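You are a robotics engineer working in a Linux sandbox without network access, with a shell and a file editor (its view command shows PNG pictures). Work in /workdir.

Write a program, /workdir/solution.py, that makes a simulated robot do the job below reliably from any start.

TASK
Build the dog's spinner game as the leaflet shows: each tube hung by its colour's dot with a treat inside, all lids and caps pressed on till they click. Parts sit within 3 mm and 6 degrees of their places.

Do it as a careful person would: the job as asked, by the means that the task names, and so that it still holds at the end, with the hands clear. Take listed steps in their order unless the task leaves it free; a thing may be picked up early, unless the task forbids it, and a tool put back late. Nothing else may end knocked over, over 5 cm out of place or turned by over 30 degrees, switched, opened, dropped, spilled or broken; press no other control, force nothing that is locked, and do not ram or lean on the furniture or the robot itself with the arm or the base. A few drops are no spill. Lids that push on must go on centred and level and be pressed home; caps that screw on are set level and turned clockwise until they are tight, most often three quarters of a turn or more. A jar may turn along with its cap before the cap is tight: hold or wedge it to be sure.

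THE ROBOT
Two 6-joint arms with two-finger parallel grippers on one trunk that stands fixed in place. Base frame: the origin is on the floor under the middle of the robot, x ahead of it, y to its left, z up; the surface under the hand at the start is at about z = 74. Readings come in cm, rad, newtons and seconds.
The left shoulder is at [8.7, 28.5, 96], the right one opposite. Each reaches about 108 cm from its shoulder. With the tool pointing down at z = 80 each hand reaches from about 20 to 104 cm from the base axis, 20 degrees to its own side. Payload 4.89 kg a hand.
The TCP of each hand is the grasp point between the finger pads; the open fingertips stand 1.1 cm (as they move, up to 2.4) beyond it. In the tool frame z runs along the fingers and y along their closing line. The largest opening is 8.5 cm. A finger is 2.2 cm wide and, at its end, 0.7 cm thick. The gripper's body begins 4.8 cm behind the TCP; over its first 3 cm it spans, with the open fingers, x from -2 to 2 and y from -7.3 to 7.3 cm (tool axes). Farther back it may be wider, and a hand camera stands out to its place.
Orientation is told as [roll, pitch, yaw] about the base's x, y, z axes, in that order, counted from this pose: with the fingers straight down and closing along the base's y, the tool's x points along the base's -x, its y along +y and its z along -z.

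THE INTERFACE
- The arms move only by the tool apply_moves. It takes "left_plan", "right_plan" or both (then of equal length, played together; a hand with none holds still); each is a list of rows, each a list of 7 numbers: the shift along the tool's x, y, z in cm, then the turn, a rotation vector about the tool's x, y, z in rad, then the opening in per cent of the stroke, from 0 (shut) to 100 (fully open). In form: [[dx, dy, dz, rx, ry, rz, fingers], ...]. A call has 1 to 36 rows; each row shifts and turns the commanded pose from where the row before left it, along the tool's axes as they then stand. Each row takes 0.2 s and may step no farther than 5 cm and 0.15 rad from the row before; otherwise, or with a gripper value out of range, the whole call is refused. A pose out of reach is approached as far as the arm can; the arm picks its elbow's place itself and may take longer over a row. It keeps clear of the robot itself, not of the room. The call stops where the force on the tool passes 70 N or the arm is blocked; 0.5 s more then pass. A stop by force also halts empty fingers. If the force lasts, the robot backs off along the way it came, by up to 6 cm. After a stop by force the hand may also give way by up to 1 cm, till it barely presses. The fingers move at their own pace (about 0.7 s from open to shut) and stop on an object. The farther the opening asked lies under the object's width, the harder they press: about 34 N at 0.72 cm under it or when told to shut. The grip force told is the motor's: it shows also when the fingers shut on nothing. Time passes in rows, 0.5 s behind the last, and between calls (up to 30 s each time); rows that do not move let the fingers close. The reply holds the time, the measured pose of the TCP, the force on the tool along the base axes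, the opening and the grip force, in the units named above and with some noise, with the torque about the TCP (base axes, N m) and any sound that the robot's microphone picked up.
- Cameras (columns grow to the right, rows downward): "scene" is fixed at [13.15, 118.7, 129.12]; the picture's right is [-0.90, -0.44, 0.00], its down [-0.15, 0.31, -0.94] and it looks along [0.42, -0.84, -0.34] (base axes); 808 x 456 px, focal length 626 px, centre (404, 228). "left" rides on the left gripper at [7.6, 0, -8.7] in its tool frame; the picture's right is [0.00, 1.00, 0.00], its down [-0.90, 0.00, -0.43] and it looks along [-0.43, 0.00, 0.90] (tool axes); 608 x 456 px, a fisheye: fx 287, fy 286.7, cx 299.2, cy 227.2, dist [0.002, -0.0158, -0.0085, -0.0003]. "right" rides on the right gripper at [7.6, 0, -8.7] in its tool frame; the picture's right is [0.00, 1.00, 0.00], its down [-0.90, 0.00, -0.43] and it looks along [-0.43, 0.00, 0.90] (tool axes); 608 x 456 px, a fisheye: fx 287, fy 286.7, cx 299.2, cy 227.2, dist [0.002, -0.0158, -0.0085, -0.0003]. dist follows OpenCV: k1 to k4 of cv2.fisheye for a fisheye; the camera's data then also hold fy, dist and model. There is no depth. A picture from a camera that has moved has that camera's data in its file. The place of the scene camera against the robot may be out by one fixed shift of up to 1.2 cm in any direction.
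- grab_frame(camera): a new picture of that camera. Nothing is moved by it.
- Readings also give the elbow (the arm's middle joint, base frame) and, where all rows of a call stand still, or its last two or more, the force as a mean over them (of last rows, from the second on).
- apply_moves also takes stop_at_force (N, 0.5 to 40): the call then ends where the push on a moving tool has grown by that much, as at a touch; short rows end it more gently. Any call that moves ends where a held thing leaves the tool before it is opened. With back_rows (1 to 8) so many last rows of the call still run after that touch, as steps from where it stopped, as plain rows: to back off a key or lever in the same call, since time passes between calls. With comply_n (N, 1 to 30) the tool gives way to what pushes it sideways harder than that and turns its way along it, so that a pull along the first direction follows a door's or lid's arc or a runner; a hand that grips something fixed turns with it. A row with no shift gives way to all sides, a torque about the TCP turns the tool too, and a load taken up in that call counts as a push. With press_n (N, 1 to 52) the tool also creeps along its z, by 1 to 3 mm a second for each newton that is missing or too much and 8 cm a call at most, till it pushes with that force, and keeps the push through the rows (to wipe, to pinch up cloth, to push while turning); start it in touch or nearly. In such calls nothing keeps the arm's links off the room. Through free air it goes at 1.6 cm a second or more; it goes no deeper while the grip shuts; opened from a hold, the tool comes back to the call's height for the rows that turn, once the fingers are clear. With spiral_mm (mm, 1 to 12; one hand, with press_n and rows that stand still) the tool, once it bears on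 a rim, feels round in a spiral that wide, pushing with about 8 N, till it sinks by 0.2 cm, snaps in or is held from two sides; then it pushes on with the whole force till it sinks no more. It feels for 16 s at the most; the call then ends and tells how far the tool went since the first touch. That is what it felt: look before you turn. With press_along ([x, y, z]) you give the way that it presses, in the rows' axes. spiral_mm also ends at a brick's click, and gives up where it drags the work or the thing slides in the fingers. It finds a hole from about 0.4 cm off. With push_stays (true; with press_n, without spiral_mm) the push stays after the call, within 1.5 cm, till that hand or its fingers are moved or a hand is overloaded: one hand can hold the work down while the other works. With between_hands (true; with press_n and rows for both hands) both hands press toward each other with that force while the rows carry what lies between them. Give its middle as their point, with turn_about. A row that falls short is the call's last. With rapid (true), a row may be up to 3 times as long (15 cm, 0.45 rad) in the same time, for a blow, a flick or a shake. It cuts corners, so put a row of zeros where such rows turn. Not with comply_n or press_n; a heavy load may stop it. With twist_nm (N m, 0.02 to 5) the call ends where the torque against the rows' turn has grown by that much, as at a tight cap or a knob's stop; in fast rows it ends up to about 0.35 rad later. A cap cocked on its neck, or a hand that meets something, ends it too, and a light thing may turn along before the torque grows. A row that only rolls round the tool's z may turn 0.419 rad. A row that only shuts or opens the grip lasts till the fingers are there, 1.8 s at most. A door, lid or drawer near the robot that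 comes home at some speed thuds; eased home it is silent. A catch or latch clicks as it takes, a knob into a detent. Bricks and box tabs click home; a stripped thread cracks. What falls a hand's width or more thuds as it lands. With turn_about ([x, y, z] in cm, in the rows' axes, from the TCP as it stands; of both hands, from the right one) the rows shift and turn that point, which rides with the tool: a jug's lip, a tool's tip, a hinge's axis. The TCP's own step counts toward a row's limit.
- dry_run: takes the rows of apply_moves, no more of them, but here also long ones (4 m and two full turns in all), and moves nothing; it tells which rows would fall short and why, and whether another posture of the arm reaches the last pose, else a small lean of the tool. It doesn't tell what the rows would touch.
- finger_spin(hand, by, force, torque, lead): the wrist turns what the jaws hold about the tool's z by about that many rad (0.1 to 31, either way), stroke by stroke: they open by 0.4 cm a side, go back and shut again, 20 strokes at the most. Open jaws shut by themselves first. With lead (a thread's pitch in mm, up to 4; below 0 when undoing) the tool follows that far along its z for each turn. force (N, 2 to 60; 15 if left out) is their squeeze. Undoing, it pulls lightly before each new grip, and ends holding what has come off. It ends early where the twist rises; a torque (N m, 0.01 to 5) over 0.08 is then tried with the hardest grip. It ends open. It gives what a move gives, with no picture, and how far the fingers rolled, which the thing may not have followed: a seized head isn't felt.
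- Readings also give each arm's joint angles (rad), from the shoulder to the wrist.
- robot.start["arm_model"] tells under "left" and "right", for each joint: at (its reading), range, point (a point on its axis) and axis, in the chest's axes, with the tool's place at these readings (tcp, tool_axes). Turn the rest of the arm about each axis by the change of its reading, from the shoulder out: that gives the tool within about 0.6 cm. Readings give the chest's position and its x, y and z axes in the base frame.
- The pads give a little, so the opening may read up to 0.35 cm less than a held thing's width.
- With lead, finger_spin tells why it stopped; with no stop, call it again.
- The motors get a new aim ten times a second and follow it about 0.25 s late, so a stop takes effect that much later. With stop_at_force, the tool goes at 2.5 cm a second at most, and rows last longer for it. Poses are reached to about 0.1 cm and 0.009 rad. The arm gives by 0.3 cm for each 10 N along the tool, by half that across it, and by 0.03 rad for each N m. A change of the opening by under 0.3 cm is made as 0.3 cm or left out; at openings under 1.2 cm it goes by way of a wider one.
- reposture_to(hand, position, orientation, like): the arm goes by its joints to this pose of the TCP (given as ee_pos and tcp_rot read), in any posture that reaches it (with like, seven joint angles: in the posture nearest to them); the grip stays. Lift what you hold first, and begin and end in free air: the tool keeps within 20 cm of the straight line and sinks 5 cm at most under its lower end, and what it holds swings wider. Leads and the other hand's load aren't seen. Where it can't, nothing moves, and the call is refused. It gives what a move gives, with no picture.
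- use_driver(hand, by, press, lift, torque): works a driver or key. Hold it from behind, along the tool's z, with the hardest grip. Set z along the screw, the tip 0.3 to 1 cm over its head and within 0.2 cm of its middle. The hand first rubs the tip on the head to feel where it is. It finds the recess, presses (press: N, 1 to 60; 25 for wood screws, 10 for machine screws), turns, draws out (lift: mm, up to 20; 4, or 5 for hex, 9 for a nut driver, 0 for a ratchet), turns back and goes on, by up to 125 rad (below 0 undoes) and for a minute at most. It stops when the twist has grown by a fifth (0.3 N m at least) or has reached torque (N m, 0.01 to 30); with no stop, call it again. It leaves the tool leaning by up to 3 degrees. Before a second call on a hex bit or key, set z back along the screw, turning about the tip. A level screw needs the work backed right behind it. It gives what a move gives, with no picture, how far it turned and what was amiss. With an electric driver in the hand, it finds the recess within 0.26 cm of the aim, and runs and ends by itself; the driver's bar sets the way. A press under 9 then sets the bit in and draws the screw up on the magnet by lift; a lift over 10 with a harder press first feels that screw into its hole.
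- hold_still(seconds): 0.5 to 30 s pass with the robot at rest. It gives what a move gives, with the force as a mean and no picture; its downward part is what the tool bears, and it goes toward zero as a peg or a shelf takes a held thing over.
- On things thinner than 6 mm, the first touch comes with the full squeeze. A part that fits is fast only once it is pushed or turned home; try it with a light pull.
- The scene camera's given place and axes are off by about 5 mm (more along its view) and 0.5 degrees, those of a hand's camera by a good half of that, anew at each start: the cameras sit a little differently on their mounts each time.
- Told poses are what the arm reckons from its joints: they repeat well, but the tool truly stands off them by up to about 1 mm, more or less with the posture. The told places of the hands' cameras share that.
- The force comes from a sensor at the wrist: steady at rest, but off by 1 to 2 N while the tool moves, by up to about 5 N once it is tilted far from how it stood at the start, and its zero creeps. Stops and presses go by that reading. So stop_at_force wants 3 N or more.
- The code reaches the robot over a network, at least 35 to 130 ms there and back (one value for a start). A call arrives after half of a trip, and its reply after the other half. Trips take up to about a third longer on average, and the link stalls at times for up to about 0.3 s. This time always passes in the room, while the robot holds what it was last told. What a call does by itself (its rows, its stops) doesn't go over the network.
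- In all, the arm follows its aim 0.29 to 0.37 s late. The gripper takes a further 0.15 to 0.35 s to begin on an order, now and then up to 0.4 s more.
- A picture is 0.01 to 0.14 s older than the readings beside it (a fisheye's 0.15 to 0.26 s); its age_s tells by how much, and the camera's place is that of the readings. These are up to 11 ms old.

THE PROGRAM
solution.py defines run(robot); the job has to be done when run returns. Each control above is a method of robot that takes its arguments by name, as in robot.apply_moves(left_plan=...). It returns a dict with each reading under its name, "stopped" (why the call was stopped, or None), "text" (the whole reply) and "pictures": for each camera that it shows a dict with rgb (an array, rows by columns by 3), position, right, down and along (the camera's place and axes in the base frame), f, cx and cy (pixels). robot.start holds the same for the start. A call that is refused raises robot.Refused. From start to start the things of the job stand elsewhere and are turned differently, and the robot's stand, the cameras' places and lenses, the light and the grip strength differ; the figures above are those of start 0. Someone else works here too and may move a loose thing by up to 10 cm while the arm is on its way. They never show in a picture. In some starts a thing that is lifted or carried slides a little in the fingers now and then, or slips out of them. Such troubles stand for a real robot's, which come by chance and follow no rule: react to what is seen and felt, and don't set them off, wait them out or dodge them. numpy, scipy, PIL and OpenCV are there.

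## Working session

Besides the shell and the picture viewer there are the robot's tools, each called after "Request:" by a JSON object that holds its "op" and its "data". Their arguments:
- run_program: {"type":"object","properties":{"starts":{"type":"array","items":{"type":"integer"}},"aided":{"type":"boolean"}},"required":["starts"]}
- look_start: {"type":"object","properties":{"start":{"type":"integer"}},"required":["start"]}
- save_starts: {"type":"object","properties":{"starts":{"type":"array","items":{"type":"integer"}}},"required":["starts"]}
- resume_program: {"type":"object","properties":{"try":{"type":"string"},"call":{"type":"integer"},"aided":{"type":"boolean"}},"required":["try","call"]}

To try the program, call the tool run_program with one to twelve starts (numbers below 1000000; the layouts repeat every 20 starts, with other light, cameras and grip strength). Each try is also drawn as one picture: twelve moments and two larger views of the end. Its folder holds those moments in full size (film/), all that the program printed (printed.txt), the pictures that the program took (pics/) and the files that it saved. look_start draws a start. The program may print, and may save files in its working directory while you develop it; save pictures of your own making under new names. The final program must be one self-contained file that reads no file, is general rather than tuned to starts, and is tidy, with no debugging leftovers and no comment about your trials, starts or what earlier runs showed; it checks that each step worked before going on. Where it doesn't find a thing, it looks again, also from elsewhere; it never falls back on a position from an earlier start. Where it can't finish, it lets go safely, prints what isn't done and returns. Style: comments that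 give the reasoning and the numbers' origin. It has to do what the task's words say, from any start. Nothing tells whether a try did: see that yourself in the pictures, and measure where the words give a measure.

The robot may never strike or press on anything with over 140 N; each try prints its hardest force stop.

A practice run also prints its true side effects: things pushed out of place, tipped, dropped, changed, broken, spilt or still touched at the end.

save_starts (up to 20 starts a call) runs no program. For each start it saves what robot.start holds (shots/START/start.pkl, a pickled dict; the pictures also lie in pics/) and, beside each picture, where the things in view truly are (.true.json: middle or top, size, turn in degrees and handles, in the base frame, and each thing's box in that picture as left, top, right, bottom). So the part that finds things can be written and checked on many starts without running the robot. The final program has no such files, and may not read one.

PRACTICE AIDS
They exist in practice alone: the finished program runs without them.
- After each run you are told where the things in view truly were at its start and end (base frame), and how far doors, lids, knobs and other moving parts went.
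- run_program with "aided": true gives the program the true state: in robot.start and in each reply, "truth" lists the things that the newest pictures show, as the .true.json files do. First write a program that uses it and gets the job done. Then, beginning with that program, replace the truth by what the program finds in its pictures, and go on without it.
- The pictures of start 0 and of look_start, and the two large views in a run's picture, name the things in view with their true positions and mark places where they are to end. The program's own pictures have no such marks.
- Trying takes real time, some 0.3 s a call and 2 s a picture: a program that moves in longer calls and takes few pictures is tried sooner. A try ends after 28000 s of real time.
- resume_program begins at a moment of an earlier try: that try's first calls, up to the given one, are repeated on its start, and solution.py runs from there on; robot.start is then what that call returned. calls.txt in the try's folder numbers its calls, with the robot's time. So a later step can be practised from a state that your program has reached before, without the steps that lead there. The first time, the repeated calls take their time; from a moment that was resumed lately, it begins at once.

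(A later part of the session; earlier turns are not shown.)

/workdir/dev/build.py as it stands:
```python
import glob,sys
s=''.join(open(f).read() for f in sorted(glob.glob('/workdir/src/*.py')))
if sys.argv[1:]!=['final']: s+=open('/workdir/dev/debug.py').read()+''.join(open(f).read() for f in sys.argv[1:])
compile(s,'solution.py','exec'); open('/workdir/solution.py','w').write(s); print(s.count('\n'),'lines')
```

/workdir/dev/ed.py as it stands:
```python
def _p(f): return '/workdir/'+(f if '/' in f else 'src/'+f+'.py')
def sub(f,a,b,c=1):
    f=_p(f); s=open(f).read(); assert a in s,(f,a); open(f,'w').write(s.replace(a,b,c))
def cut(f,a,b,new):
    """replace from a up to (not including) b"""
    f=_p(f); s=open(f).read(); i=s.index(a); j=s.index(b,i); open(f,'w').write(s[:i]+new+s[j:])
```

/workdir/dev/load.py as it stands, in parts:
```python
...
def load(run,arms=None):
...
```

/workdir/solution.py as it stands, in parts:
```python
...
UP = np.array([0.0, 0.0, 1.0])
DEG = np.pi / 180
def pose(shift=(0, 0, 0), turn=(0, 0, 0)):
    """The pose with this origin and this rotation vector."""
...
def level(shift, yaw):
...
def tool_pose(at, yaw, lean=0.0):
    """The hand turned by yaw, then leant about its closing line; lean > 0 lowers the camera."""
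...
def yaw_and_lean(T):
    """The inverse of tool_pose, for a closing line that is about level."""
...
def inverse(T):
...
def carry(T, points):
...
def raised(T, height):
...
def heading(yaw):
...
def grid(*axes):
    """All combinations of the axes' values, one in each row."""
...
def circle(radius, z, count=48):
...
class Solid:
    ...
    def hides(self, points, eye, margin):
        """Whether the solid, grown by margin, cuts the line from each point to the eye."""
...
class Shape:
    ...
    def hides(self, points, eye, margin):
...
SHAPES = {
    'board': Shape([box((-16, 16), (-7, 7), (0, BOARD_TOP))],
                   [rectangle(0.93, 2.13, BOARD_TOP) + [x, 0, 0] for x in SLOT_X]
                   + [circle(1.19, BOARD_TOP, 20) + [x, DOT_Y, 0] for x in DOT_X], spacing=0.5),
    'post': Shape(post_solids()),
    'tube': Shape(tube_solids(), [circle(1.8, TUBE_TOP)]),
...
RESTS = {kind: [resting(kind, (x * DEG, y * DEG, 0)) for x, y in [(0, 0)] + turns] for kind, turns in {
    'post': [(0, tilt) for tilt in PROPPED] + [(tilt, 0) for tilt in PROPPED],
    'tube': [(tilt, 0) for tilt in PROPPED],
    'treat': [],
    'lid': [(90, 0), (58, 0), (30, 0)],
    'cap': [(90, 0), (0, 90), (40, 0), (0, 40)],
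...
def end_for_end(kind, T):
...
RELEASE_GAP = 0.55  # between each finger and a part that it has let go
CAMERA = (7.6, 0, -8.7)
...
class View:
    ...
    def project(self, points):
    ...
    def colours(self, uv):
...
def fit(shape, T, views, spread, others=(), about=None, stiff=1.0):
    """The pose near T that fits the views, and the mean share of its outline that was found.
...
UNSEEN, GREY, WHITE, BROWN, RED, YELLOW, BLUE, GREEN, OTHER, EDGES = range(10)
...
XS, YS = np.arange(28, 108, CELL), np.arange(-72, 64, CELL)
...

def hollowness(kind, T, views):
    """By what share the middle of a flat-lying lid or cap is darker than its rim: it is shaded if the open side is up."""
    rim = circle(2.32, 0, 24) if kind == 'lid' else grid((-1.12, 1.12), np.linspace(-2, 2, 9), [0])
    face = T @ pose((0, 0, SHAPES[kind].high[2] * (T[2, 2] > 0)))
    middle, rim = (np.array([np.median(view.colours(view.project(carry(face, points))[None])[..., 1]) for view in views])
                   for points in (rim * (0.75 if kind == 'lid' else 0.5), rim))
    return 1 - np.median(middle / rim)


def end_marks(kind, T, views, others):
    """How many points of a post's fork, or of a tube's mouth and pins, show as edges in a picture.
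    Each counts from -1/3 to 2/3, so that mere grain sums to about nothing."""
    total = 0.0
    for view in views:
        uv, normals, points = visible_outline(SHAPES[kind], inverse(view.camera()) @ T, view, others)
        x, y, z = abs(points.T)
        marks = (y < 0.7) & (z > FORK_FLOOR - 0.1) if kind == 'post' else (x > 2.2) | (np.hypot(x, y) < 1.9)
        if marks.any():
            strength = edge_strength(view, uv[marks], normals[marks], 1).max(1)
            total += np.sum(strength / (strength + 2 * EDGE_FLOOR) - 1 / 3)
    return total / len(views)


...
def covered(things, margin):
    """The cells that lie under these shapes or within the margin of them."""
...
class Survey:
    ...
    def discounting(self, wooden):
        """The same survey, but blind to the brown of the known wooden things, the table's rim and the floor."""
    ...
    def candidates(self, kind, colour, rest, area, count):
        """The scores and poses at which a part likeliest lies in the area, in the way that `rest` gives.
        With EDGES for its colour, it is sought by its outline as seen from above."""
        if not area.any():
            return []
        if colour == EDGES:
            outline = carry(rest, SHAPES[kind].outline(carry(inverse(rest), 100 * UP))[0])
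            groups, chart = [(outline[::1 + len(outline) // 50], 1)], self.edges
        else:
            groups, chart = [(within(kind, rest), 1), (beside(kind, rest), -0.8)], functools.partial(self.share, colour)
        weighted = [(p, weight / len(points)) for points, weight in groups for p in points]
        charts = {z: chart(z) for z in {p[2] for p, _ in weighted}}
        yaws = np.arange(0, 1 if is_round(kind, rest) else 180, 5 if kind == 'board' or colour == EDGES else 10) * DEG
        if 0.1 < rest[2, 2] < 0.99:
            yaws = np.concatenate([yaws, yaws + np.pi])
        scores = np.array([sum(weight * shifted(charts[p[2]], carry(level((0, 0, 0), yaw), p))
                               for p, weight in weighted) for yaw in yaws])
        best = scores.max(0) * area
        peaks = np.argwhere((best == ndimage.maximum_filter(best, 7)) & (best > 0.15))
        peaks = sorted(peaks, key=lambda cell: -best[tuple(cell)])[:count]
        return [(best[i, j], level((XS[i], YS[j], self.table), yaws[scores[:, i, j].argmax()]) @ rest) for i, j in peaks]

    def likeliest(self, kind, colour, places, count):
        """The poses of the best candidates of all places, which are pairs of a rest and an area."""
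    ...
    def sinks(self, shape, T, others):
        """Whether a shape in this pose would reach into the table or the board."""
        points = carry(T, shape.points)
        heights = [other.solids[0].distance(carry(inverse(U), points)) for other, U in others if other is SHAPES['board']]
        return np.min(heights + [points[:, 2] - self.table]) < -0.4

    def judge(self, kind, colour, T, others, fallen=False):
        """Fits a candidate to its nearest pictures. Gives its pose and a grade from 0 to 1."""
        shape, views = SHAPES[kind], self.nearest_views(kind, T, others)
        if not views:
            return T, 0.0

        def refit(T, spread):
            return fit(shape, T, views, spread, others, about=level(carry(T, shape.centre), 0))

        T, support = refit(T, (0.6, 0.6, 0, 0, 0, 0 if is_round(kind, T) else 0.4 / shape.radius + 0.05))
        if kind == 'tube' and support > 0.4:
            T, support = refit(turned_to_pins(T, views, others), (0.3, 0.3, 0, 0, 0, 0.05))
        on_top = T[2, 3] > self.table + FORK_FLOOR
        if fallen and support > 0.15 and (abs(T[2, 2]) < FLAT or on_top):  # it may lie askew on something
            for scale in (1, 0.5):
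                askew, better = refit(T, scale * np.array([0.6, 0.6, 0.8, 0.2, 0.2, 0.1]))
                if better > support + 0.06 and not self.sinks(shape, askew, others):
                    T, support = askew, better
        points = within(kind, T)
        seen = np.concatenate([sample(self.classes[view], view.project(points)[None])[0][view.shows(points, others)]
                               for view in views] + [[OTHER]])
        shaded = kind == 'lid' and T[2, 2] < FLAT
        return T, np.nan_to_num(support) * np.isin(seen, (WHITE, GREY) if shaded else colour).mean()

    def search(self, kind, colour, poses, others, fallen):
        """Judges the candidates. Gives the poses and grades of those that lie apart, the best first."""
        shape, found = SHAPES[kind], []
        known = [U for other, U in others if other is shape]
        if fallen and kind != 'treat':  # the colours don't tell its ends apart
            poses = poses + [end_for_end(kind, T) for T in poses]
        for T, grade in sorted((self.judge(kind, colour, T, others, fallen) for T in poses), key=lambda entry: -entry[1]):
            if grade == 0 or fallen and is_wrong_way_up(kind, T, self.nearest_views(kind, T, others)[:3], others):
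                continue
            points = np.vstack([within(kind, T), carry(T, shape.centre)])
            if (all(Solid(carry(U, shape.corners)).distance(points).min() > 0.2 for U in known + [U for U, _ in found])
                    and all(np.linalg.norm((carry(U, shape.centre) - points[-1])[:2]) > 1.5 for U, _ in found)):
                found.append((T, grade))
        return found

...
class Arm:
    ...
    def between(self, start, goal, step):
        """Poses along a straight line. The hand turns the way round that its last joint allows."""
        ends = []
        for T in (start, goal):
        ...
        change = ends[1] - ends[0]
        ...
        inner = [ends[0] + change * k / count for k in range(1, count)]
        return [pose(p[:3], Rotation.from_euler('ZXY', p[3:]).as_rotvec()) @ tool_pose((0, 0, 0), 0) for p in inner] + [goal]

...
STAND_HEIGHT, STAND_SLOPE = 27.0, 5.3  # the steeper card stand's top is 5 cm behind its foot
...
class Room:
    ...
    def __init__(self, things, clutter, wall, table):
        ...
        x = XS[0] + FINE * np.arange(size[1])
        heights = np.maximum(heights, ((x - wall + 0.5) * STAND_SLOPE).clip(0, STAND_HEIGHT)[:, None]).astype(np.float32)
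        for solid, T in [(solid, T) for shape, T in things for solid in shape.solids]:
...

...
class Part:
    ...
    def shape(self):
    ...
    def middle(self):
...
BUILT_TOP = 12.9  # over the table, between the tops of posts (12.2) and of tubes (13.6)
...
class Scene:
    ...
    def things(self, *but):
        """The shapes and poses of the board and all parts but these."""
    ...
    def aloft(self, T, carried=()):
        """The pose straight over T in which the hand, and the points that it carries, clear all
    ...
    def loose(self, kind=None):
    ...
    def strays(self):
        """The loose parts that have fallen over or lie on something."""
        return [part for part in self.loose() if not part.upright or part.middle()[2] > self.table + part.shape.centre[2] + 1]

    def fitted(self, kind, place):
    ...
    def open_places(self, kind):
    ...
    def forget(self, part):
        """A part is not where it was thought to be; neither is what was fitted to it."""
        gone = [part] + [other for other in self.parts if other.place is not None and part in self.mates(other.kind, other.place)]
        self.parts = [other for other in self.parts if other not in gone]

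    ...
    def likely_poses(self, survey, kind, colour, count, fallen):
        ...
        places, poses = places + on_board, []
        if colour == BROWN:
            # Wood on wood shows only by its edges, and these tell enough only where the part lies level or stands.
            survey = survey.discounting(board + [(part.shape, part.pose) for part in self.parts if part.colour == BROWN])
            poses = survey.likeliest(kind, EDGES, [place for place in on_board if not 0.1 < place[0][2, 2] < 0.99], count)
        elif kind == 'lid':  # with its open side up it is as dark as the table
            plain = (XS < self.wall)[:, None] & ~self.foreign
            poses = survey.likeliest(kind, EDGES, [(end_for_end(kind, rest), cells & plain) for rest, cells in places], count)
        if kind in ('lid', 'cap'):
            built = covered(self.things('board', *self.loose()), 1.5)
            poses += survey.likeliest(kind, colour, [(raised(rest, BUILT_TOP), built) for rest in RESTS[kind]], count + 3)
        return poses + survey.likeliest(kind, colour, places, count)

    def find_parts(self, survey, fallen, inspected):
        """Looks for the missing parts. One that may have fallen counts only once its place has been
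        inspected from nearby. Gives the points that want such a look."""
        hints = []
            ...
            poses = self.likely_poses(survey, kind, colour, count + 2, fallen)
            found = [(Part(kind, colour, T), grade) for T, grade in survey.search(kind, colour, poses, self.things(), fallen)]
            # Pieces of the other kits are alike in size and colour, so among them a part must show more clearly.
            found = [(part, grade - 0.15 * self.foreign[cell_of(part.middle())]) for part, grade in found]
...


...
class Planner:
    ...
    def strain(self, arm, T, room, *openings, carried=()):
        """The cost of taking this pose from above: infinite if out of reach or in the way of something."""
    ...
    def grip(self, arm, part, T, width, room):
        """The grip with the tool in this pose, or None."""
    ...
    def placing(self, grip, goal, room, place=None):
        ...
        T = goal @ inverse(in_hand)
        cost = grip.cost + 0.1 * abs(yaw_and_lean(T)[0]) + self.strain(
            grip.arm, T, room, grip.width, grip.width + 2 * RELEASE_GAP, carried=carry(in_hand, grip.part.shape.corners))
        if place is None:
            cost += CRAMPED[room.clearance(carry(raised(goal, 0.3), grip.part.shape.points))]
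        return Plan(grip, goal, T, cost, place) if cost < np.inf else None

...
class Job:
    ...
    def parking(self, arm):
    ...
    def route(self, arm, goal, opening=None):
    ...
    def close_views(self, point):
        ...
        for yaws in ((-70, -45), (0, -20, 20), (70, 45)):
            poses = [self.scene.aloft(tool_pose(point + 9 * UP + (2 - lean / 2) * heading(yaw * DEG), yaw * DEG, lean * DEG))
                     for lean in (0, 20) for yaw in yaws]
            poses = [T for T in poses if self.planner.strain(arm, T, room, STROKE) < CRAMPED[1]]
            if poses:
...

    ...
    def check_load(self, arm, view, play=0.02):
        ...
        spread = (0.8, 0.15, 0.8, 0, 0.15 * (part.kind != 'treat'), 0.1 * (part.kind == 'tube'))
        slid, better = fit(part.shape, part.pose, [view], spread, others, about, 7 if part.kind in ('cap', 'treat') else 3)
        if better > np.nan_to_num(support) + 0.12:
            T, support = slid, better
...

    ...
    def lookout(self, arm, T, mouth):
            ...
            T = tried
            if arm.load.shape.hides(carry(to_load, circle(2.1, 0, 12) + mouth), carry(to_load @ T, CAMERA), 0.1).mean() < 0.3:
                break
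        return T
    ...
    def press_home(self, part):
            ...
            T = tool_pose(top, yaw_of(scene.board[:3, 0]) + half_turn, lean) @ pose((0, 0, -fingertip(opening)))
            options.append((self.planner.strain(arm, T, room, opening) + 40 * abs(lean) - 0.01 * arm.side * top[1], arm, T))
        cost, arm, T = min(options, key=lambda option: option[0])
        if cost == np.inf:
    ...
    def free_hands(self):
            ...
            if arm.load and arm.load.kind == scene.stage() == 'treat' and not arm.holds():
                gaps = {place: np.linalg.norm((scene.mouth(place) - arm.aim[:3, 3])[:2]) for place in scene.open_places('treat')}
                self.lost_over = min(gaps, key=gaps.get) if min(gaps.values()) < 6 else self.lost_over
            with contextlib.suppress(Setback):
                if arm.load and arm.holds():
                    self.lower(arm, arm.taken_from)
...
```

```bash
cd /workdir && cat > /tmp/e6.py <<'E'
import sys; sys.path.insert(0,'/workdir/dev')
from ed import *
cut('c_finding','def hollowness(','def end_marks(','''def hollowness(kind, T, views):
    """By what share the middle of a flat-lying lid or cap is darker than its rim: its open side is shaded."""
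    rim = circle(2.32, 0, 24) if kind == 'lid' else grid((-1.12, 1.12), np.linspace(-2, 2, 9), [0])
    face = T @ pose((0, 0, SHAPES[kind].high[2] * (T[2, 2] > 0)))

    def shade(view, points):
        return np.median(view.colours(view.project(carry(face, points))[None])[..., 1])

    return 1 - np.median([shade(view, rim * (0.75 if kind == 'lid' else 0.5)) / shade(view, rim) for view in views])


''')
sub('c_finding',"        return [(best[i, j], level((XS[i], YS[j], self.table), yaws[scores[:, i, j].argmax()]) @ rest) for i, j in peaks]",
"        return [(best[i, j], level((XS[i], YS[j], self.table), yaws[scores[:, i, j].argmax()]) @ rest)\n                for i, j in peaks]")
sub('c_finding',"carry(inverse(U), points)) for other, U in others if other is SHAPES['board']]","carry(inverse(U), points))\n                   for other, U in others if other is SHAPES['board']]")
sub('c_finding',"""        for T, grade in sorted((self.judge(kind, colour, T, others, fallen) for T in poses), key=lambda entry: -entry[1]):
""","""        judged = [self.judge(kind, colour, T, others, fallen) for T in poses]
        for T, grade in sorted(judged, key=lambda entry: -entry[1]):
""")
sub('d_arm',"        return [pose(p[:3], Rotation.from_euler('ZXY', p[3:]).as_rotvec()) @ tool_pose((0, 0, 0), 0) for p in inner] + [goal]",
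"        down = tool_pose((0, 0, 0), 0)\n        return [pose(p[:3], Rotation.from_euler('ZXY', p[3:]).as_rotvec()) @ down for p in inner] + [goal]")
sub('d_arm',"        heights = np.maximum(heights, ((x - wall + 0.5) * STAND_SLOPE).clip(0, STAND_HEIGHT)[:, None]).astype(np.float32)",
"        stands = ((x - wall + 0.5) * STAND_SLOPE).clip(0, STAND_HEIGHT)\n        heights = np.maximum(heights, stands[:, None]).astype(np.float32)")
sub('f_scene',"self.loose() if not part.upright or part.middle()","self.loose()\n                if not part.upright or part.middle()")
sub('f_scene',"for other in self.parts if other.place is not None and part in self.mates","for other in self.parts\n                         if other.place is not None and part in self.mates")
cut('f_scene',"        if colour == BROWN:\n            # Wood","        return poses + survey.likeliest",'''        if colour == BROWN:
            # Wood on wood shows only by its edges, and these tell enough only where the part lies level or stands.
            wooden = [(part.shape, part.pose) for part in self.parts if part.colour == BROWN]
            survey = survey.discounting(board + wooden)
            square = [(rest, cells) for rest, cells in on_board if not 0.1 < rest[2, 2] < 0.99]
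            poses = survey.likeliest(kind, EDGES, square, count)
        elif kind == 'lid':  # with its open side up it is as dark as the table
            plain = (XS < self.wall)[:, None] & ~self.foreign
            open_side_up = [(end_for_end(kind, rest), cells & plain) for rest, cells in places]
            poses = survey.likeliest(kind, EDGES, open_side_up, count)
        if kind in ('lid', 'cap'):  # those already fitted are candidates too, so more are taken
            built = covered(self.things('board', *self.loose()), 1.5)
            on_top = [(raised(rest, BUILT_TOP), built) for rest in RESTS[kind]]
            poses += survey.likeliest(kind, colour, on_top, count + 3)
''')
sub('f_scene',"found = [(Part(kind, colour, T), grade) for T, grade in survey.search","found = [(Part(kind, colour, T), grade)\n                     for T, grade in survey.search")
sub('g_planner',"""        cost = grip.cost + 0.1 * abs(yaw_and_lean(T)[0]) + self.strain(
            grip.arm, T, room, grip.width, grip.width + 2 * RELEASE_GAP, carried=carry(in_hand, grip.part.shape.corners))
""","""        cost = grip.cost + 0.1 * abs(yaw_and_lean(T)[0])
        cost += self.strain(grip.arm, T, room, grip.width, grip.width + 2 * RELEASE_GAP,
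                            carried=carry(in_hand, grip.part.shape.corners))
""")
sub('h_job',"""            poses = [self.scene.aloft(tool_pose(point + 9 * UP + (2 - lean / 2) * heading(yaw * DEG), yaw * DEG, lean * DEG))
                     for lean in (0, 20) for yaw in yaws]
            poses = [T for T in poses if""","""            poses = [tool_pose(point + 9 * UP + (2 - lean / 2) * heading(yaw * DEG), yaw * DEG, lean * DEG)
                     for lean in (0, 20) for yaw in yaws]
            poses = [T for T in map(self.scene.aloft, poses) if""")
sub('h_job',"""        slid, better = fit(part.shape, part.pose, [view], spread, others, about, 7 if part.kind in ('cap', 'treat') else 3)
""","""        stiff = 7 if part.kind in ('cap', 'treat') else 3
        slid, better = fit(part.shape, part.pose, [view], spread, others, about, stiff)
""")
sub('h_job',"""            if arm.load.shape.hides(carry(to_load, circle(2.1, 0, 12) + mouth), carry(to_load @ T, CAMERA), 0.1).mean() < 0.3:
""","""            rim, eye = carry(to_load, circle(2.1, 0, 12) + mouth), carry(to_load @ T, CAMERA)
            if arm.load.shape.hides(rim, eye, 0.1).mean() < 0.3:
""")
sub('h_job',"""            options.append((self.planner.strain(arm, T, room, opening) + 40 * abs(lean) - 0.01 * arm.side * top[1], arm, T))
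""","""            cost = self.planner.strain(arm, T, room, opening) + 40 * abs(lean) - 0.01 * arm.side * top[1]
            options.append((cost, arm, T))
""")
sub('h_job',"arm.aim[:3, 3])[:2]) for place in scene.open_places('treat')}","arm.aim[:3, 3])[:2])\n                        for place in scene.open_places('treat')}")
# a stable way of lying is likelier than a propped one that fits no better
sub('c_finding',"""        return T, np.nan_to_num(support) * np.isin(seen, (WHITE, GREY) if shaded else colour).mean()
""","""        grade = np.nan_to_num(support) * np.isin(seen, (WHITE, GREY) if shaded else colour).mean()
        # A small part fits many tilts nearly as well as the true one; lying square is the likelier.
        return T, grade * (0.92 if kind in ('lid', 'cap') and 0.05 < abs(T[2, 2]) < 0.995 else 1)
""")
sub('h_job',"""            with contextlib.suppress(Setback):
                self.route(arm, self.parking(arm))""","""            with contextlib.suppress(Setback, self.robot.Refused):
                self.route(arm, self.parking(arm))""")
E
python3 /tmp/e6.py && python3 dev/build.py final && awk 'length>120' solution.py | wc -l; cd dev; timeout 100 python3 small.py near 7 3 2>&1 | cut -c1-150; cd ..; rm -rf dev/src_v5; cp -r src dev/src_v5
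```

```text
2013 lines
0
7 cap (76.6, 23.6, 74.9) 180 | 0.69 [76.6, 23.6, 74.9] 180 | 0.23 [72.8, 9.0, 87.8] 0 | 0.21 [73.0, 17.0, 88.1] 37 (15 views, 13 poses, 14 s)
3 lid (59.4, 25.6, 74.7) 180 | 0.79 [59.4, 25.7, 74.8] 179 | 0.34 [57.7, 24.5, 76.5] 90 | 0.24 [61.9, 13.5, 88.8] 150 | 0.22 [66.0, 13.2, 88.9] 51 (16
```

Request:
{"op": "run_program", "data": {"starts": [68,69,70,71,72,73,74,75,76,77]}}

```text
start 68: the program ran to its end; ended at 789 s after 396 calls; force stops 0; side effects: none; picture: runs/042_start68/film.png
truly, at the start (base frame, cm): spinner board middle [70.0, -10.2, 75.3], turned -90.0 degrees; forked post middle [54.6, -47.5, 79.6], turned 13.0 degrees; forked post middle [66.3, -55.0, 79.6], turned -163.0 degrees; forked post middle [60.6, -54.7, 79.6], turned 11.0 degrees; forked post middle [72.3, -51.1, 79.6], turned -49.0 degrees; red tube middle [65.3, -35.3, 78.6], turned 54.0 degrees; treat ball middle [59.3, -18.2, 75.1], turned 77.0 degrees; yellow tube middle [81.5, -44.8, 78.6], turned -27.0 degrees; treat ball middle [80.7, -31.3, 75.1], turned 92.0 degrees; blue tube middle [51.2, -31.3, 78.6], turned 93.0 degrees; treat ball middle [59.7, 1.3, 75.1], turned -92.0 degrees; post cap middle [82.8, -2.0, 74.8], turned 132.0 degrees; post cap middle [77.6, 14.2, 74.8], turned 20.0 degrees; post cap middle [63.2, 11.7, 74.8], turned -85.0 degrees; post cap middle [69.9, 17.4, 74.8], turned -64.0 degrees; tube lid middle [54.9, 19.6, 74.7], turned -94.0 degrees
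truly, at the end (base frame, cm): spinner board middle [69.9, -10.5, 75.3], turned -89.0 degrees; forked post middle [69.9, -6.6, 80.6], turned 91.0 degrees; forked post middle [69.9, -22.2, 80.6], turned -90.0 degrees; forked post middle [69.9, -14.4, 80.6], turned 91.0 degrees; forked post middle [69.7, 1.2, 80.6], turned -89.0 degrees; red tube middle [69.8, -2.7, 83.0], turned 91.0 degrees; yellow tube middle [69.8, -10.5, 83.0], turned -90.0 degrees; treat ball middle [69.7, -2.4, 79.9], turned 93.0 degrees; blue tube middle [70.0, -18.2, 83.0], turned 91.0 degrees; post cap middle [69.9, -14.4, 86.0], turned 90.0 degrees; post cap middle [69.7, 1.2, 86.0], turned -89.0 degrees; post cap middle [69.9, -22.2, 86.0], turned -89.0 degrees; post cap middle [69.9, -6.6, 86.0], turned -89.0 degrees; tube lid middle [69.9, -18.2, 87.3], turned 103.0 degrees; tube lid middle [69.8, -2.7, 87.3], turned -46.0 degrees; tube lid middle [69.8, -10.5, 87.3], turned 14.0 degrees
Done.

start 69: the program ran to its end; ended at 1209 s after 584 calls; force stops 0; side effects: none; picture: runs/042_start69/film.png
truly, at the start (base frame, cm): spinner board middle [59.5, -7.7, 75.3], turned -90.0 degrees; forked post middle [58.9, -39.4, 79.6], turned -25.0 degrees; forked post middle [75.0, -24.7, 79.6], turned 110.0 degrees; forked post middle [54.6, -46.8, 79.6], turned 55.0 degrees; forked post middle [47.7, -37.8, 79.6], turned -169.0 degrees; red tube middle [55.6, -31.2, 78.6], turned 123.0 degrees; treat ball middle [40.1, -10.5, 75.1], turned -108.0 degrees; yellow tube middle [64.9, -32.0, 78.6], turned 2.0 degrees; treat ball middle [46.3, -32.3, 75.1], turned -81.0 degrees; blue tube middle [43.9, -25.1, 78.6], turned -88.0 degrees; treat ball middle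 [39.8, 3.8, 75.1], turned -121.0 degrees; post cap middle [73.4, 5.6, 74.8], turned -165.0 degrees; post cap middle [61.9, 13.4, 74.8], turned -27.0 degrees; post cap middle [56.5, 15.6, 74.8], turned 6.0 degrees; post cap middle [63.4, 20.9, 74.8], turned -120.0 degrees; tube lid middle [48.4, 25.4, 74.7], turned -5.0 degrees
truly, at the end (base frame, cm): spinner board middle [59.6, -8.5, 75.3], turned -89.0 degrees; forked post middle [59.6, -20.2, 80.6], turned 91.0 degrees; forked post middle [59.5, 3.1, 80.6], turned 91.0 degrees; forked post middle [59.6, -4.6, 80.6], turned 91.0 degrees; forked post middle [59.6, -12.4, 80.6], turned -89.0 degrees; red tube middle [59.6, -0.7, 83.0], turned 91.0 degrees; treat ball middle [59.6, -16.7, 79.9], turned -107.0 degrees; yellow tube middle [59.6, -8.4, 83.0], turned 90.0 degrees; blue tube middle [59.6, -16.4, 83.0], turned -89.0 degrees; post cap middle [59.5, 3.1, 86.0], turned 91.0 degrees; post cap middle [59.6, -12.4, 86.0], turned -89.0 degrees; post cap middle [59.6, -4.6, 86.0], turned -89.0 degrees; post cap middle [59.6, -20.2, 86.1], turned -89.0 degrees; tube lid middle [59.6, -16.4, 87.3], turned -106.0 degrees; tube lid middle [59.6, -8.4, 87.3], turned -166.0 degrees; tube lid middle [59.5, -0.7, 87.3], turned -166.0 degrees
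Looking again: the right arm did not arrive: stopped in row 5 (right hand): the held thing left the tool; the commanded pose is now the measured one
Looking again: the right arm did not arrive: stopped in row 5 (right hand): the held thing left the tool; the commanded pose is now the measured one
Looking again: the left arm did not arrive: stopped in row 6 (left hand): the held thing left the tool; the commanded pose is now the measured one
Looking again: the cap is not between the fingers
Done.

start 70: the program ran to its end; ended at 807 s after 404 calls; force stops 0; side effects: none; picture: runs/042_start70/film.png
truly, at the start (base frame, cm): spinner board middle [74.1, 0.4, 75.3], turned -88.0 degrees; forked post middle [69.4, -32.4, 79.6], turned 71.0 degrees; forked post middle [74.5, -45.1, 79.6], turned -74.0 degrees; forked post middle [83.0, -32.6, 79.6], turned -164.0 degrees; forked post middle [55.1, -31.4, 79.6], turned 61.0 degrees; red tube middle [75.2, -25.0, 78.6], turned 174.0 degrees; treat ball middle [85.6, -1.0, 75.1], turned 43.0 degrees; yellow tube middle [87.6, -24.6, 78.6], turned -97.0 degrees; treat ball middle [56.9, 9.5, 75.1], turned 10.0 degrees; blue tube middle [57.8, -23.3, 78.6], turned 73.0 degrees; treat ball middle [76.0, -38.7, 75.1], turned 89.0 degrees; post cap middle [88.5, 19.5, 74.8], turned 42.0 degrees; post cap middle [87.8, 27.9, 74.8], turned 133.0 degrees; post cap middle [73.0, 25.9, 74.8], turned -130.0 degrees; post cap middle [56.6, 17.6, 74.8], turned -137.0 degrees; tube lid middle [61.5, 36.7, 74.7], turned 141.0 degrees
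truly, at the end (base frame, cm): spinner board middle [74.1, 0.3, 75.3], turned -87.0 degrees; forked post middle [73.8, 4.2, 80.6], turned 93.0 degrees; forked post middle [73.6, 12.0, 80.6], turned -87.0 degrees; forked post middle [74.7, -11.4, 80.6], turned -87.0 degrees; forked post middle [74.3, -3.6, 80.6], turned 93.0 degrees; red tube middle [73.6, 8.1, 83.0], turned 92.0 degrees; yellow tube middle [74.1, 0.3, 83.0], turned -87.0 degrees; blue tube middle [74.6, -7.5, 83.0], turned 93.0 degrees; treat ball middle [74.1, 0.8, 79.9], turned 92.0 degrees; post cap middle [74.3, -3.6, 86.0], turned -87.0 degrees; post cap middle [73.8, 4.2, 86.0], turned 93.0 degrees; post cap middle [73.6, 12.0, 86.0], turned 92.0 degrees; post cap middle [74.7, -11.4, 86.0], turned 93.0 degrees; tube lid middle [73.7, 8.1, 87.3], turned 45.0 degrees; tube lid middle [74.1, 0.3, 87.3], turned 167.0 degrees; tube lid middle [74.5, -7.6, 87.3], turned 166.0 degrees
Done.

start 71: the program ran to its end; ended at 1002 s after 538 calls; force stops 0; side effects: none; picture: runs/042_start71/film.png
truly, at the start (base frame, cm): spinner board middle [63.5, 0.5, 75.3], turned -85.0 degrees; forked post middle [80.1, -32.3, 79.6], turned 64.0 degrees; forked post middle [69.8, -42.2, 79.6], turned -163.0 degrees; forked post middle [78.6, 8.8, 79.6], turned 76.0 degrees; forked post middle [59.2, -37.3, 79.6], turned -34.0 degrees; red tube middle [61.2, -24.6, 78.6], turned 77.0 degrees; treat ball middle [45.4, 3.9, 75.1], turned 162.0 degrees; yellow tube middle [72.0, -28.1, 78.6], turned -129.0 degrees; treat ball middle [51.0, 6.5, 75.1], turned -5.0 degrees; blue tube middle [45.1, -26.3, 78.6], turned 57.0 degrees; treat ball middle [52.3, -22.9, 75.1], turned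 23.0 degrees; post cap middle [71.4, 20.6, 74.8], turned -97.0 degrees; post cap middle [79.9, 23.6, 74.8], turned -110.0 degrees; post cap middle [50.3, 19.0, 74.8], turned -93.0 degrees; post cap middle [54.8, 26.7, 74.8], turned 141.0 degrees; tube lid middle [45.4, 28.4, 74.7], turned 5.0 degrees
truly, at the end (base frame, cm): spinner board middle [63.6, 0.5, 75.3], turned -85.0 degrees; forked post middle [63.2, 4.4, 80.6], turned 95.0 degrees; forked post middle [64.5, -11.1, 80.6], turned -85.0 degrees; forked post middle [62.7, 12.2, 80.6], turned 94.0 degrees; forked post middle [63.9, -3.4, 80.6], turned -86.0 degrees; red tube middle [63.0, 8.3, 83.0], turned 94.0 degrees; yellow tube middle [63.6, 0.5, 83.0], turned -85.0 degrees; treat ball middle [64.2, -7.2, 79.9], turned -1.0 degrees; blue tube middle [64.2, -7.2, 83.0], turned 94.0 degrees; post cap middle [63.2, 4.4, 86.0], turned 95.0 degrees; post cap middle [64.5, -11.1, 86.1], turned 94.0 degrees; post cap middle [63.9, -3.4, 86.0], turned 94.0 degrees; post cap middle [62.7, 12.2, 86.0], turned 94.0 degrees; tube lid middle [63.6, 0.5, 87.3], turned -71.0 degrees; tube lid middle [64.2, -7.2, 87.3], turned -132.0 degrees; tube lid middle [63.0, 8.3, 87.3], turned -103.0 degrees
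Looking again: the left arm did not arrive: stopped in row 5 (left hand): the held thing left the tool; the commanded pose is now the measured one
Looking again: the cap has slipped out of the fingers
Looking again: the cap is not between the fingers
Done.

start 72: the program ran to its end; ended at 818 s after 438 calls; force stops 0; side effects: none; picture: runs/042_start72/film.png
truly, at the start (base frame, cm): spinner board middle [78.6, 7.2, 75.3], turned -87.0 degrees; forked post middle [68.7, -17.9, 79.6], turned -99.0 degrees; forked post middle [74.9, -34.4, 79.6], turned 171.0 degrees; forked post middle [60.9, -39.4, 79.6], turned -55.0 degrees; forked post middle [66.0, -28.6, 79.6], turned 179.0 degrees; red tube middle [77.2, -22.5, 78.6], turned -51.0 degrees; treat ball middle [59.2, 1.0, 75.1], turned 60.0 degrees; yellow tube middle [92.2, -16.4, 78.6], turned -170.0 degrees; treat ball middle [79.2, 38.0, 75.1], turned 20.0 degrees; blue tube middle [60.2, -18.2, 78.6], turned 60.0 degrees; treat ball middle [68.5, -12.4, 75.1], turned -78.0 degrees; post cap middle [92.1, 7.0, 74.8], turned 127.0 degrees; post cap middle [90.6, 21.3, 74.8], turned 166.0 degrees; post cap middle [64.3, 22.5, 74.8], turned 139.0 degrees; post cap middle [73.9, 32.1, 74.8], turned 161.0 degrees; tube lid middle [58.8, 37.0, 74.7], turned -100.0 degrees
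truly, at the end (base frame, cm): spinner board middle [78.6, 7.2, 75.3], turned -87.0 degrees; forked post middle [77.9, 18.9, 80.6], turned -87.0 degrees; forked post middle [78.8, 3.2, 80.6], turned 93.0 degrees; forked post middle [78.3, 11.1, 80.6], turned -87.0 degrees; forked post middle [79.2, -4.5, 80.6], turned 93.0 degrees; red tube middle [78.1, 15.1, 83.0], turned 94.0 degrees; yellow tube middle [78.6, 7.1, 83.0], turned -87.0 degrees; blue tube middle [78.9, -0.7, 83.0], turned 93.0 degrees; post cap middle [78.8, 3.1, 86.1], turned 93.0 degrees; post cap middle [78.3, 11.1, 86.0], turned 93.0 degrees; post cap middle [77.9, 18.9, 86.0], turned 93.0 degrees; post cap middle [79.2, -4.5, 86.0], turned 93.0 degrees; tube lid middle [78.2, 15.1, 87.3], turned 167.0 degrees; tube lid middle [79.0, -0.7, 87.3], turned -133.0 degrees; tube lid middle [78.5, 7.1, 87.3], turned 16.0 degrees; short battery middle [61.0, -65.0, 75.7], turned -90.0 degrees
Looking again: the lid is not between the fingers
Done.

start 73: the program ran to its end; ended at 724 s after 395 calls; force stops 0; side effects: none; picture: runs/042_start73/film.png
truly, at the start (base frame, cm): spinner board middle [62.6, -5.7, 75.3], turned -92.0 degrees; forked post middle [46.6, -39.1, 79.6], turned 55.0 degrees; forked post middle [57.0, -42.3, 79.6], turned 170.0 degrees; forked post middle [78.1, -30.0, 79.6], turned 43.0 degrees; forked post middle [65.8, -51.0, 79.6], turned 106.0 degrees; red tube middle [59.8, -33.3, 78.6], turned -82.0 degrees; treat ball middle [42.5, 4.4, 75.1], turned 129.0 degrees; yellow tube middle [69.4, -28.2, 78.6], turned -38.0 degrees; treat ball middle [43.4, -12.6, 75.1], turned 85.0 degrees; blue tube middle [50.4, -27.1, 78.6], turned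 164.0 degrees; treat ball middle [66.6, -37.9, 75.1], turned 73.0 degrees; post cap middle [65.5, 15.9, 74.8], turned -23.0 degrees; post cap middle [79.3, 14.4, 74.8], turned -117.0 degrees; post cap middle [49.6, 15.7, 74.8], turned -37.0 degrees; post cap middle [56.1, 17.9, 74.8], turned -92.0 degrees; tube lid middle [45.7, 30.1, 74.7], turned 31.0 degrees
truly, at the end (base frame, cm): spinner board middle [62.6, -5.7, 75.3], turned -92.0 degrees; forked post middle [62.7, -1.8, 80.6], turned 88.0 degrees; forked post middle [62.2, -17.4, 80.6], turned 88.0 degrees; forked post middle [62.5, -9.6, 80.6], turned 88.0 degrees; forked post middle [63.0, 6.0, 80.6], turned 88.0 degrees; red tube middle [62.8, 2.2, 83.0], turned -92.0 degrees; treat ball middle [62.4, -13.4, 79.9], turned 127.0 degrees; yellow tube middle [62.6, -5.8, 83.0], turned -92.0 degrees; blue tube middle [62.4, -13.4, 83.0], turned 88.0 degrees; treat ball middle [62.6, -5.7, 79.9], turned 71.0 degrees; post cap middle [63.0, 6.0, 86.0], turned 88.0 degrees; post cap middle [62.2, -17.4, 86.0], turned -92.0 degrees; post cap middle [62.7, -1.8, 86.0], turned 88.0 degrees; post cap middle [62.5, -9.6, 86.0], turned -92.0 degrees; tube lid middle [62.6, -5.8, 87.3], turned 132.0 degrees; tube lid middle [63.1, 2.2, 87.3], turned 161.0 degrees
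Done.

start 74: the program ran to its end; ended at 814 s after 414 calls; force stops 0; side effects: none; picture: runs/042_start74/film.png
truly, at the start (base frame, cm): spinner board middle [85.2, -0.2, 75.3], turned 100.0 degrees; forked post middle [66.0, -38.1, 79.6], turned -170.0 degrees; forked post middle [59.7, -41.9, 79.6], turned -28.0 degrees; forked post middle [83.6, -42.5, 79.6], turned -70.0 degrees; forked post middle [81.7, -36.3, 79.6], turned 50.0 degrees; red tube middle [82.5, -29.1, 78.6], turned 173.0 degrees; treat ball middle [75.3, -22.3, 75.1], turned -126.0 degrees; yellow tube middle [91.3, -29.3, 78.6], turned 80.0 degrees; treat ball middle [60.6, -28.7, 75.1], turned -45.0 degrees; blue tube middle [67.7, -25.6, 78.6], turned -54.0 degrees; treat ball middle [58.8, -35.5, 75.1], turned -58.0 degrees; post cap middle [78.9, 20.3, 74.8], turned -81.0 degrees; post cap middle [84.1, 27.6, 74.8], turned -28.0 degrees; post cap middle [69.0, 11.1, 74.8], turned -47.0 degrees; post cap middle [74.7, 25.6, 74.8], turned -111.0 degrees; tube lid middle [69.9, 36.2, 74.7], turned 54.0 degrees
truly, at the end (base frame, cm): spinner board middle [85.2, -0.2, 75.3], turned 100.0 degrees; forked post middle [84.5, 3.6, 80.6], turned -80.0 degrees; forked post middle [83.2, 11.4, 80.6], turned -80.0 degrees; forked post middle [87.1, -11.7, 80.6], turned -80.0 degrees; forked post middle [85.8, -4.1, 80.6], turned 100.0 degrees; red tube middle [86.5, -7.9, 83.0], turned -80.0 degrees; yellow tube middle [85.2, -0.3, 83.0], turned 100.0 degrees; treat ball middle [83.7, 7.4, 79.9], turned -38.0 degrees; blue tube middle [83.9, 7.4, 83.0], turned -81.0 degrees; post cap middle [84.5, 3.6, 86.0], turned -80.0 degrees; post cap middle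 [83.2, 11.4, 86.0], turned -80.0 degrees; post cap middle [85.8, -4.1, 86.0], turned -80.0 degrees; post cap middle [87.1, -11.7, 86.1], turned -80.0 degrees; tube lid middle [85.1, -0.3, 87.3], turned -38.0 degrees; tube lid middle [83.8, 7.4, 87.3], turned 23.0 degrees; tube lid middle [86.4, -7.9, 87.3], turned -37.0 degrees
Done.

start 75: the program ran to its end; ended at 889 s after 460 calls; force stops 0; side effects: none; picture: runs/042_start75/film.png
truly, at the start (base frame, cm): spinner board middle [77.4, 4.0, 75.3], turned -90.0 degrees; forked post middle [64.6, -11.9, 79.6], turned 162.0 degrees; forked post middle [62.6, -29.3, 79.6], turned -117.0 degrees; forked post middle [82.4, -24.9, 79.6], turned 82.0 degrees; forked post middle [56.5, -34.0, 79.6], turned -123.0 degrees; red tube middle [75.0, -20.2, 78.6], turned -75.0 degrees; treat ball middle [56.6, 10.7, 75.1], turned -121.0 degrees; yellow tube middle [88.7, -17.6, 78.6], turned 90.0 degrees; treat ball middle [63.8, 10.1, 75.1], turned 121.0 degrees; blue tube middle [56.2, -18.8, 78.6], turned -20.0 degrees; treat ball middle [69.6, -32.4, 75.1], turned -16.0 degrees; post cap middle [86.3, 31.4, 74.8], turned -164.0 degrees; post cap middle [74.8, 29.8, 74.8], turned -166.0 degrees; post cap middle [61.2, 21.0, 74.8], turned -88.0 degrees; post cap middle [59.0, 27.3, 74.8], turned -129.0 degrees; tube lid middle [61.7, 37.5, 74.7], turned -11.0 degrees
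truly, at the end (base frame, cm): spinner board middle [77.3, 3.9, 75.3], turned -90.0 degrees; forked post middle [77.3, 15.5, 80.6], turned 90.0 degrees; forked post middle [77.3, 0.0, 80.6], turned -90.0 degrees; forked post middle [77.3, 7.8, 80.6], turned 90.0 degrees; forked post middle [77.4, -7.9, 80.6], turned -90.0 degrees; red tube middle [77.2, 11.7, 83.0], turned 91.0 degrees; yellow tube middle [77.3, 3.9, 83.0], turned 90.0 degrees; treat ball middle [77.4, -4.2, 79.9], turned 108.0 degrees; blue tube middle [77.4, -3.9, 83.0], turned -89.0 degrees; treat ball middle [77.2, 4.0, 79.9], turned -16.0 degrees; post cap middle [77.3, 0.1, 86.1], turned -90.0 degrees; post cap middle [77.3, 15.5, 86.1], turned 90.0 degrees; post cap middle [77.4, -7.9, 86.0], turned -90.0 degrees; post cap middle [77.3, 7.8, 86.0], turned 90.0 degrees; tube lid middle [77.5, 11.7, 87.3], turned -108.0 degrees; tube lid middle [77.4, -4.0, 87.3], turned 105.0 degrees
Looking again: the left arm did not arrive: stopped in row 5 (left hand): the held thing left the tool; the commanded pose is now the measured one
Done.

start 76: the program ran to its end; ended at 786 s after 399 calls; force stops 0; side effects: none; picture: runs/042_start76/film.png
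truly, at the start (base frame, cm): spinner board middle [70.9, -8.6, 75.3], turned -91.0 degrees; forked post middle [69.8, -51.2, 79.6], turned 109.0 degrees; forked post middle [56.7, -41.2, 79.6], turned 151.0 degrees; forked post middle [75.6, -45.1, 79.6], turned 149.0 degrees; forked post middle [85.3, -32.9, 79.6], turned 5.0 degrees; red tube middle [63.2, -33.7, 78.6], turned 82.0 degrees; treat ball middle [53.1, -5.5, 75.1], turned 35.0 degrees; yellow tube middle [74.4, -31.7, 78.6], turned -73.0 degrees; treat ball middle [47.5, 2.9, 75.1], turned -49.0 degrees; blue tube middle [52.2, -29.4, 78.6], turned 30.0 degrees; treat ball middle [82.0, -20.7, 75.1], turned -33.0 degrees; post cap middle [83.2, 11.6, 74.8], turned 127.0 degrees; post cap middle [71.0, 13.7, 74.8], turned -134.0 degrees; post cap middle [51.4, 9.5, 74.8], turned 53.0 degrees; post cap middle [59.4, 14.0, 74.8], turned -74.0 degrees; tube lid middle [55.3, 20.8, 74.7], turned -28.0 degrees
truly, at the end (base frame, cm): spinner board middle [70.7, -9.2, 75.3], turned -91.0 degrees; forked post middle [71.0, 2.4, 80.6], turned 89.0 degrees; forked post middle [70.7, -13.2, 80.6], turned 89.0 degrees; forked post middle [70.9, -5.3, 80.6], turned 89.0 degrees; forked post middle [70.4, -21.0, 80.6], turned 89.0 degrees; red tube middle [70.9, -1.5, 83.0], turned 89.0 degrees; yellow tube middle [70.8, -9.3, 83.0], turned -91.0 degrees; treat ball middle [70.2, -17.4, 79.9], turned -50.0 degrees; blue tube middle [70.7, -17.1, 83.0], turned 88.0 degrees; treat ball middle [70.8, -8.7, 79.9], turned -61.0 degrees; post cap middle [70.7, -13.2, 86.0], turned 89.0 degrees; post cap middle [71.0, 2.4, 86.0], turned -91.0 degrees; post cap middle [70.4, -21.0, 86.0], turned 89.0 degrees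; post cap middle [70.9, -5.4, 86.0], turned 89.0 degrees; tube lid middle [70.4, -17.1, 87.3], turned 101.0 degrees; tube lid middle [70.8, -9.3, 87.3], turned 13.0 degrees
Done.

start 77: the program ran to its end; ended at 1149 s after 541 calls; force stops 0; side effects: none; picture: runs/042_start77/film.png
truly, at the start (base frame, cm): spinner board middle [73.6, 0.0, 75.3], turned -91.0 degrees; forked post middle [72.9, -37.7, 79.6], turned -174.0 degrees; forked post middle [80.8, -32.2, 79.6], turned 50.0 degrees; forked post middle [68.2, -42.7, 79.6], turned 171.0 degrees; forked post middle [63.0, -24.7, 79.6], turned 29.0 degrees; red tube middle [70.2, -23.2, 78.6], turned -91.0 degrees; treat ball middle [59.4, 8.9, 75.1], turned -34.0 degrees; yellow tube middle [87.8, -17.2, 78.6], turned -65.0 degrees; treat ball middle [64.9, 20.5, 75.1], turned -9.0 degrees; blue tube middle [57.5, -19.0, 78.6], turned 90.0 degrees; treat ball middle [55.3, -12.2, 75.1], turned 117.0 degrees; post cap middle [87.1, 13.6, 74.8], turned 142.0 degrees; post cap middle [86.1, 26.5, 74.8], turned -58.0 degrees; post cap middle [77.7, 26.3, 74.8], turned 129.0 degrees; post cap middle [58.1, 23.2, 74.8], turned -104.0 degrees; tube lid middle [66.7, 28.1, 74.7], turned 161.0 degrees
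truly, at the end (base frame, cm): spinner board middle [73.6, 0.0, 75.3], turned -91.0 degrees; forked post middle [73.6, -4.0, 80.6], turned -91.0 degrees; forked post middle [73.4, -11.7, 80.6], turned -91.0 degrees; forked post middle [73.7, 3.9, 80.6], turned 89.0 degrees; forked post middle [73.9, 11.7, 80.6], turned 89.0 degrees; red tube middle [73.8, 7.7, 83.0], turned -92.0 degrees; yellow tube middle [73.6, -0.1, 83.0], turned -91.0 degrees; treat ball middle [73.5, -7.7, 79.9], turned 5.0 degrees; blue tube middle [73.6, -7.9, 83.0], turned 89.0 degrees; treat ball middle [73.6, 0.2, 79.9], turned 101.0 degrees; post cap middle [73.4, -11.7, 86.0], turned -92.0 degrees; post cap middle [73.6, -4.0, 86.1], turned 89.0 degrees; post cap middle [73.7, 3.9, 86.0], turned -91.0 degrees; post cap middle [73.9, 11.7, 86.0], turned -91.0 degrees; tube lid middle [73.6, -0.1, 87.3], turned -108.0 degrees; tube lid middle [73.8, 7.7, 87.3], turned 102.0 degrees
Looking again: the right arm did not arrive: stopped in row 5 (right hand): the held thing left the tool; the commanded pose is now the measured one
Looking again: the post does not go in
Done.
```

```bash
cd /workdir; ls runs/042_start69 runs/042_start69/film; cat dev/fin.py | head -20; ls runs/042_start69/pics | tail -4
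```

```text
runs/042_start69:
calls.txt
film
film.png
pics
printed.txt
solution.py

runs/042_start69/film:
00_0s.png
01_33s.png
02_72s.png
03_113s.png
04_162s.png
05_287s.png
06_408s.png
07_571s.png
08_782s.png
09_927s.png
10_1087s.png
11_1209s.png
import sys,glob,pickle,numpy as np
for d in sorted(sum([glob.glob('/workdir/runs/'+a+'*') for a in sys.argv[1:]],[])):
    try: L=pickle.load(open(d+'/calls.pkl','rb'))
    except: continue
    hist={}
    for n,(name,kw,r) in enumerate(L,1):
        for t in r.get('truth') or []:
            if t['name'].endswith(' tube') and t['centre'][2]>82.5 and t['centre'][2]<83.5:
                h=hist.setdefault(t['name'],[])
                if name=='grab_frame' and (not h or abs(h[-1][1]-t['tilt'])>1): h.append((n,t['tilt']))
    print(d[-11:],{k[:3]:v for k,v in hist.items()})
628_left.json
628_left.png
637_left.json
637_left.png
```

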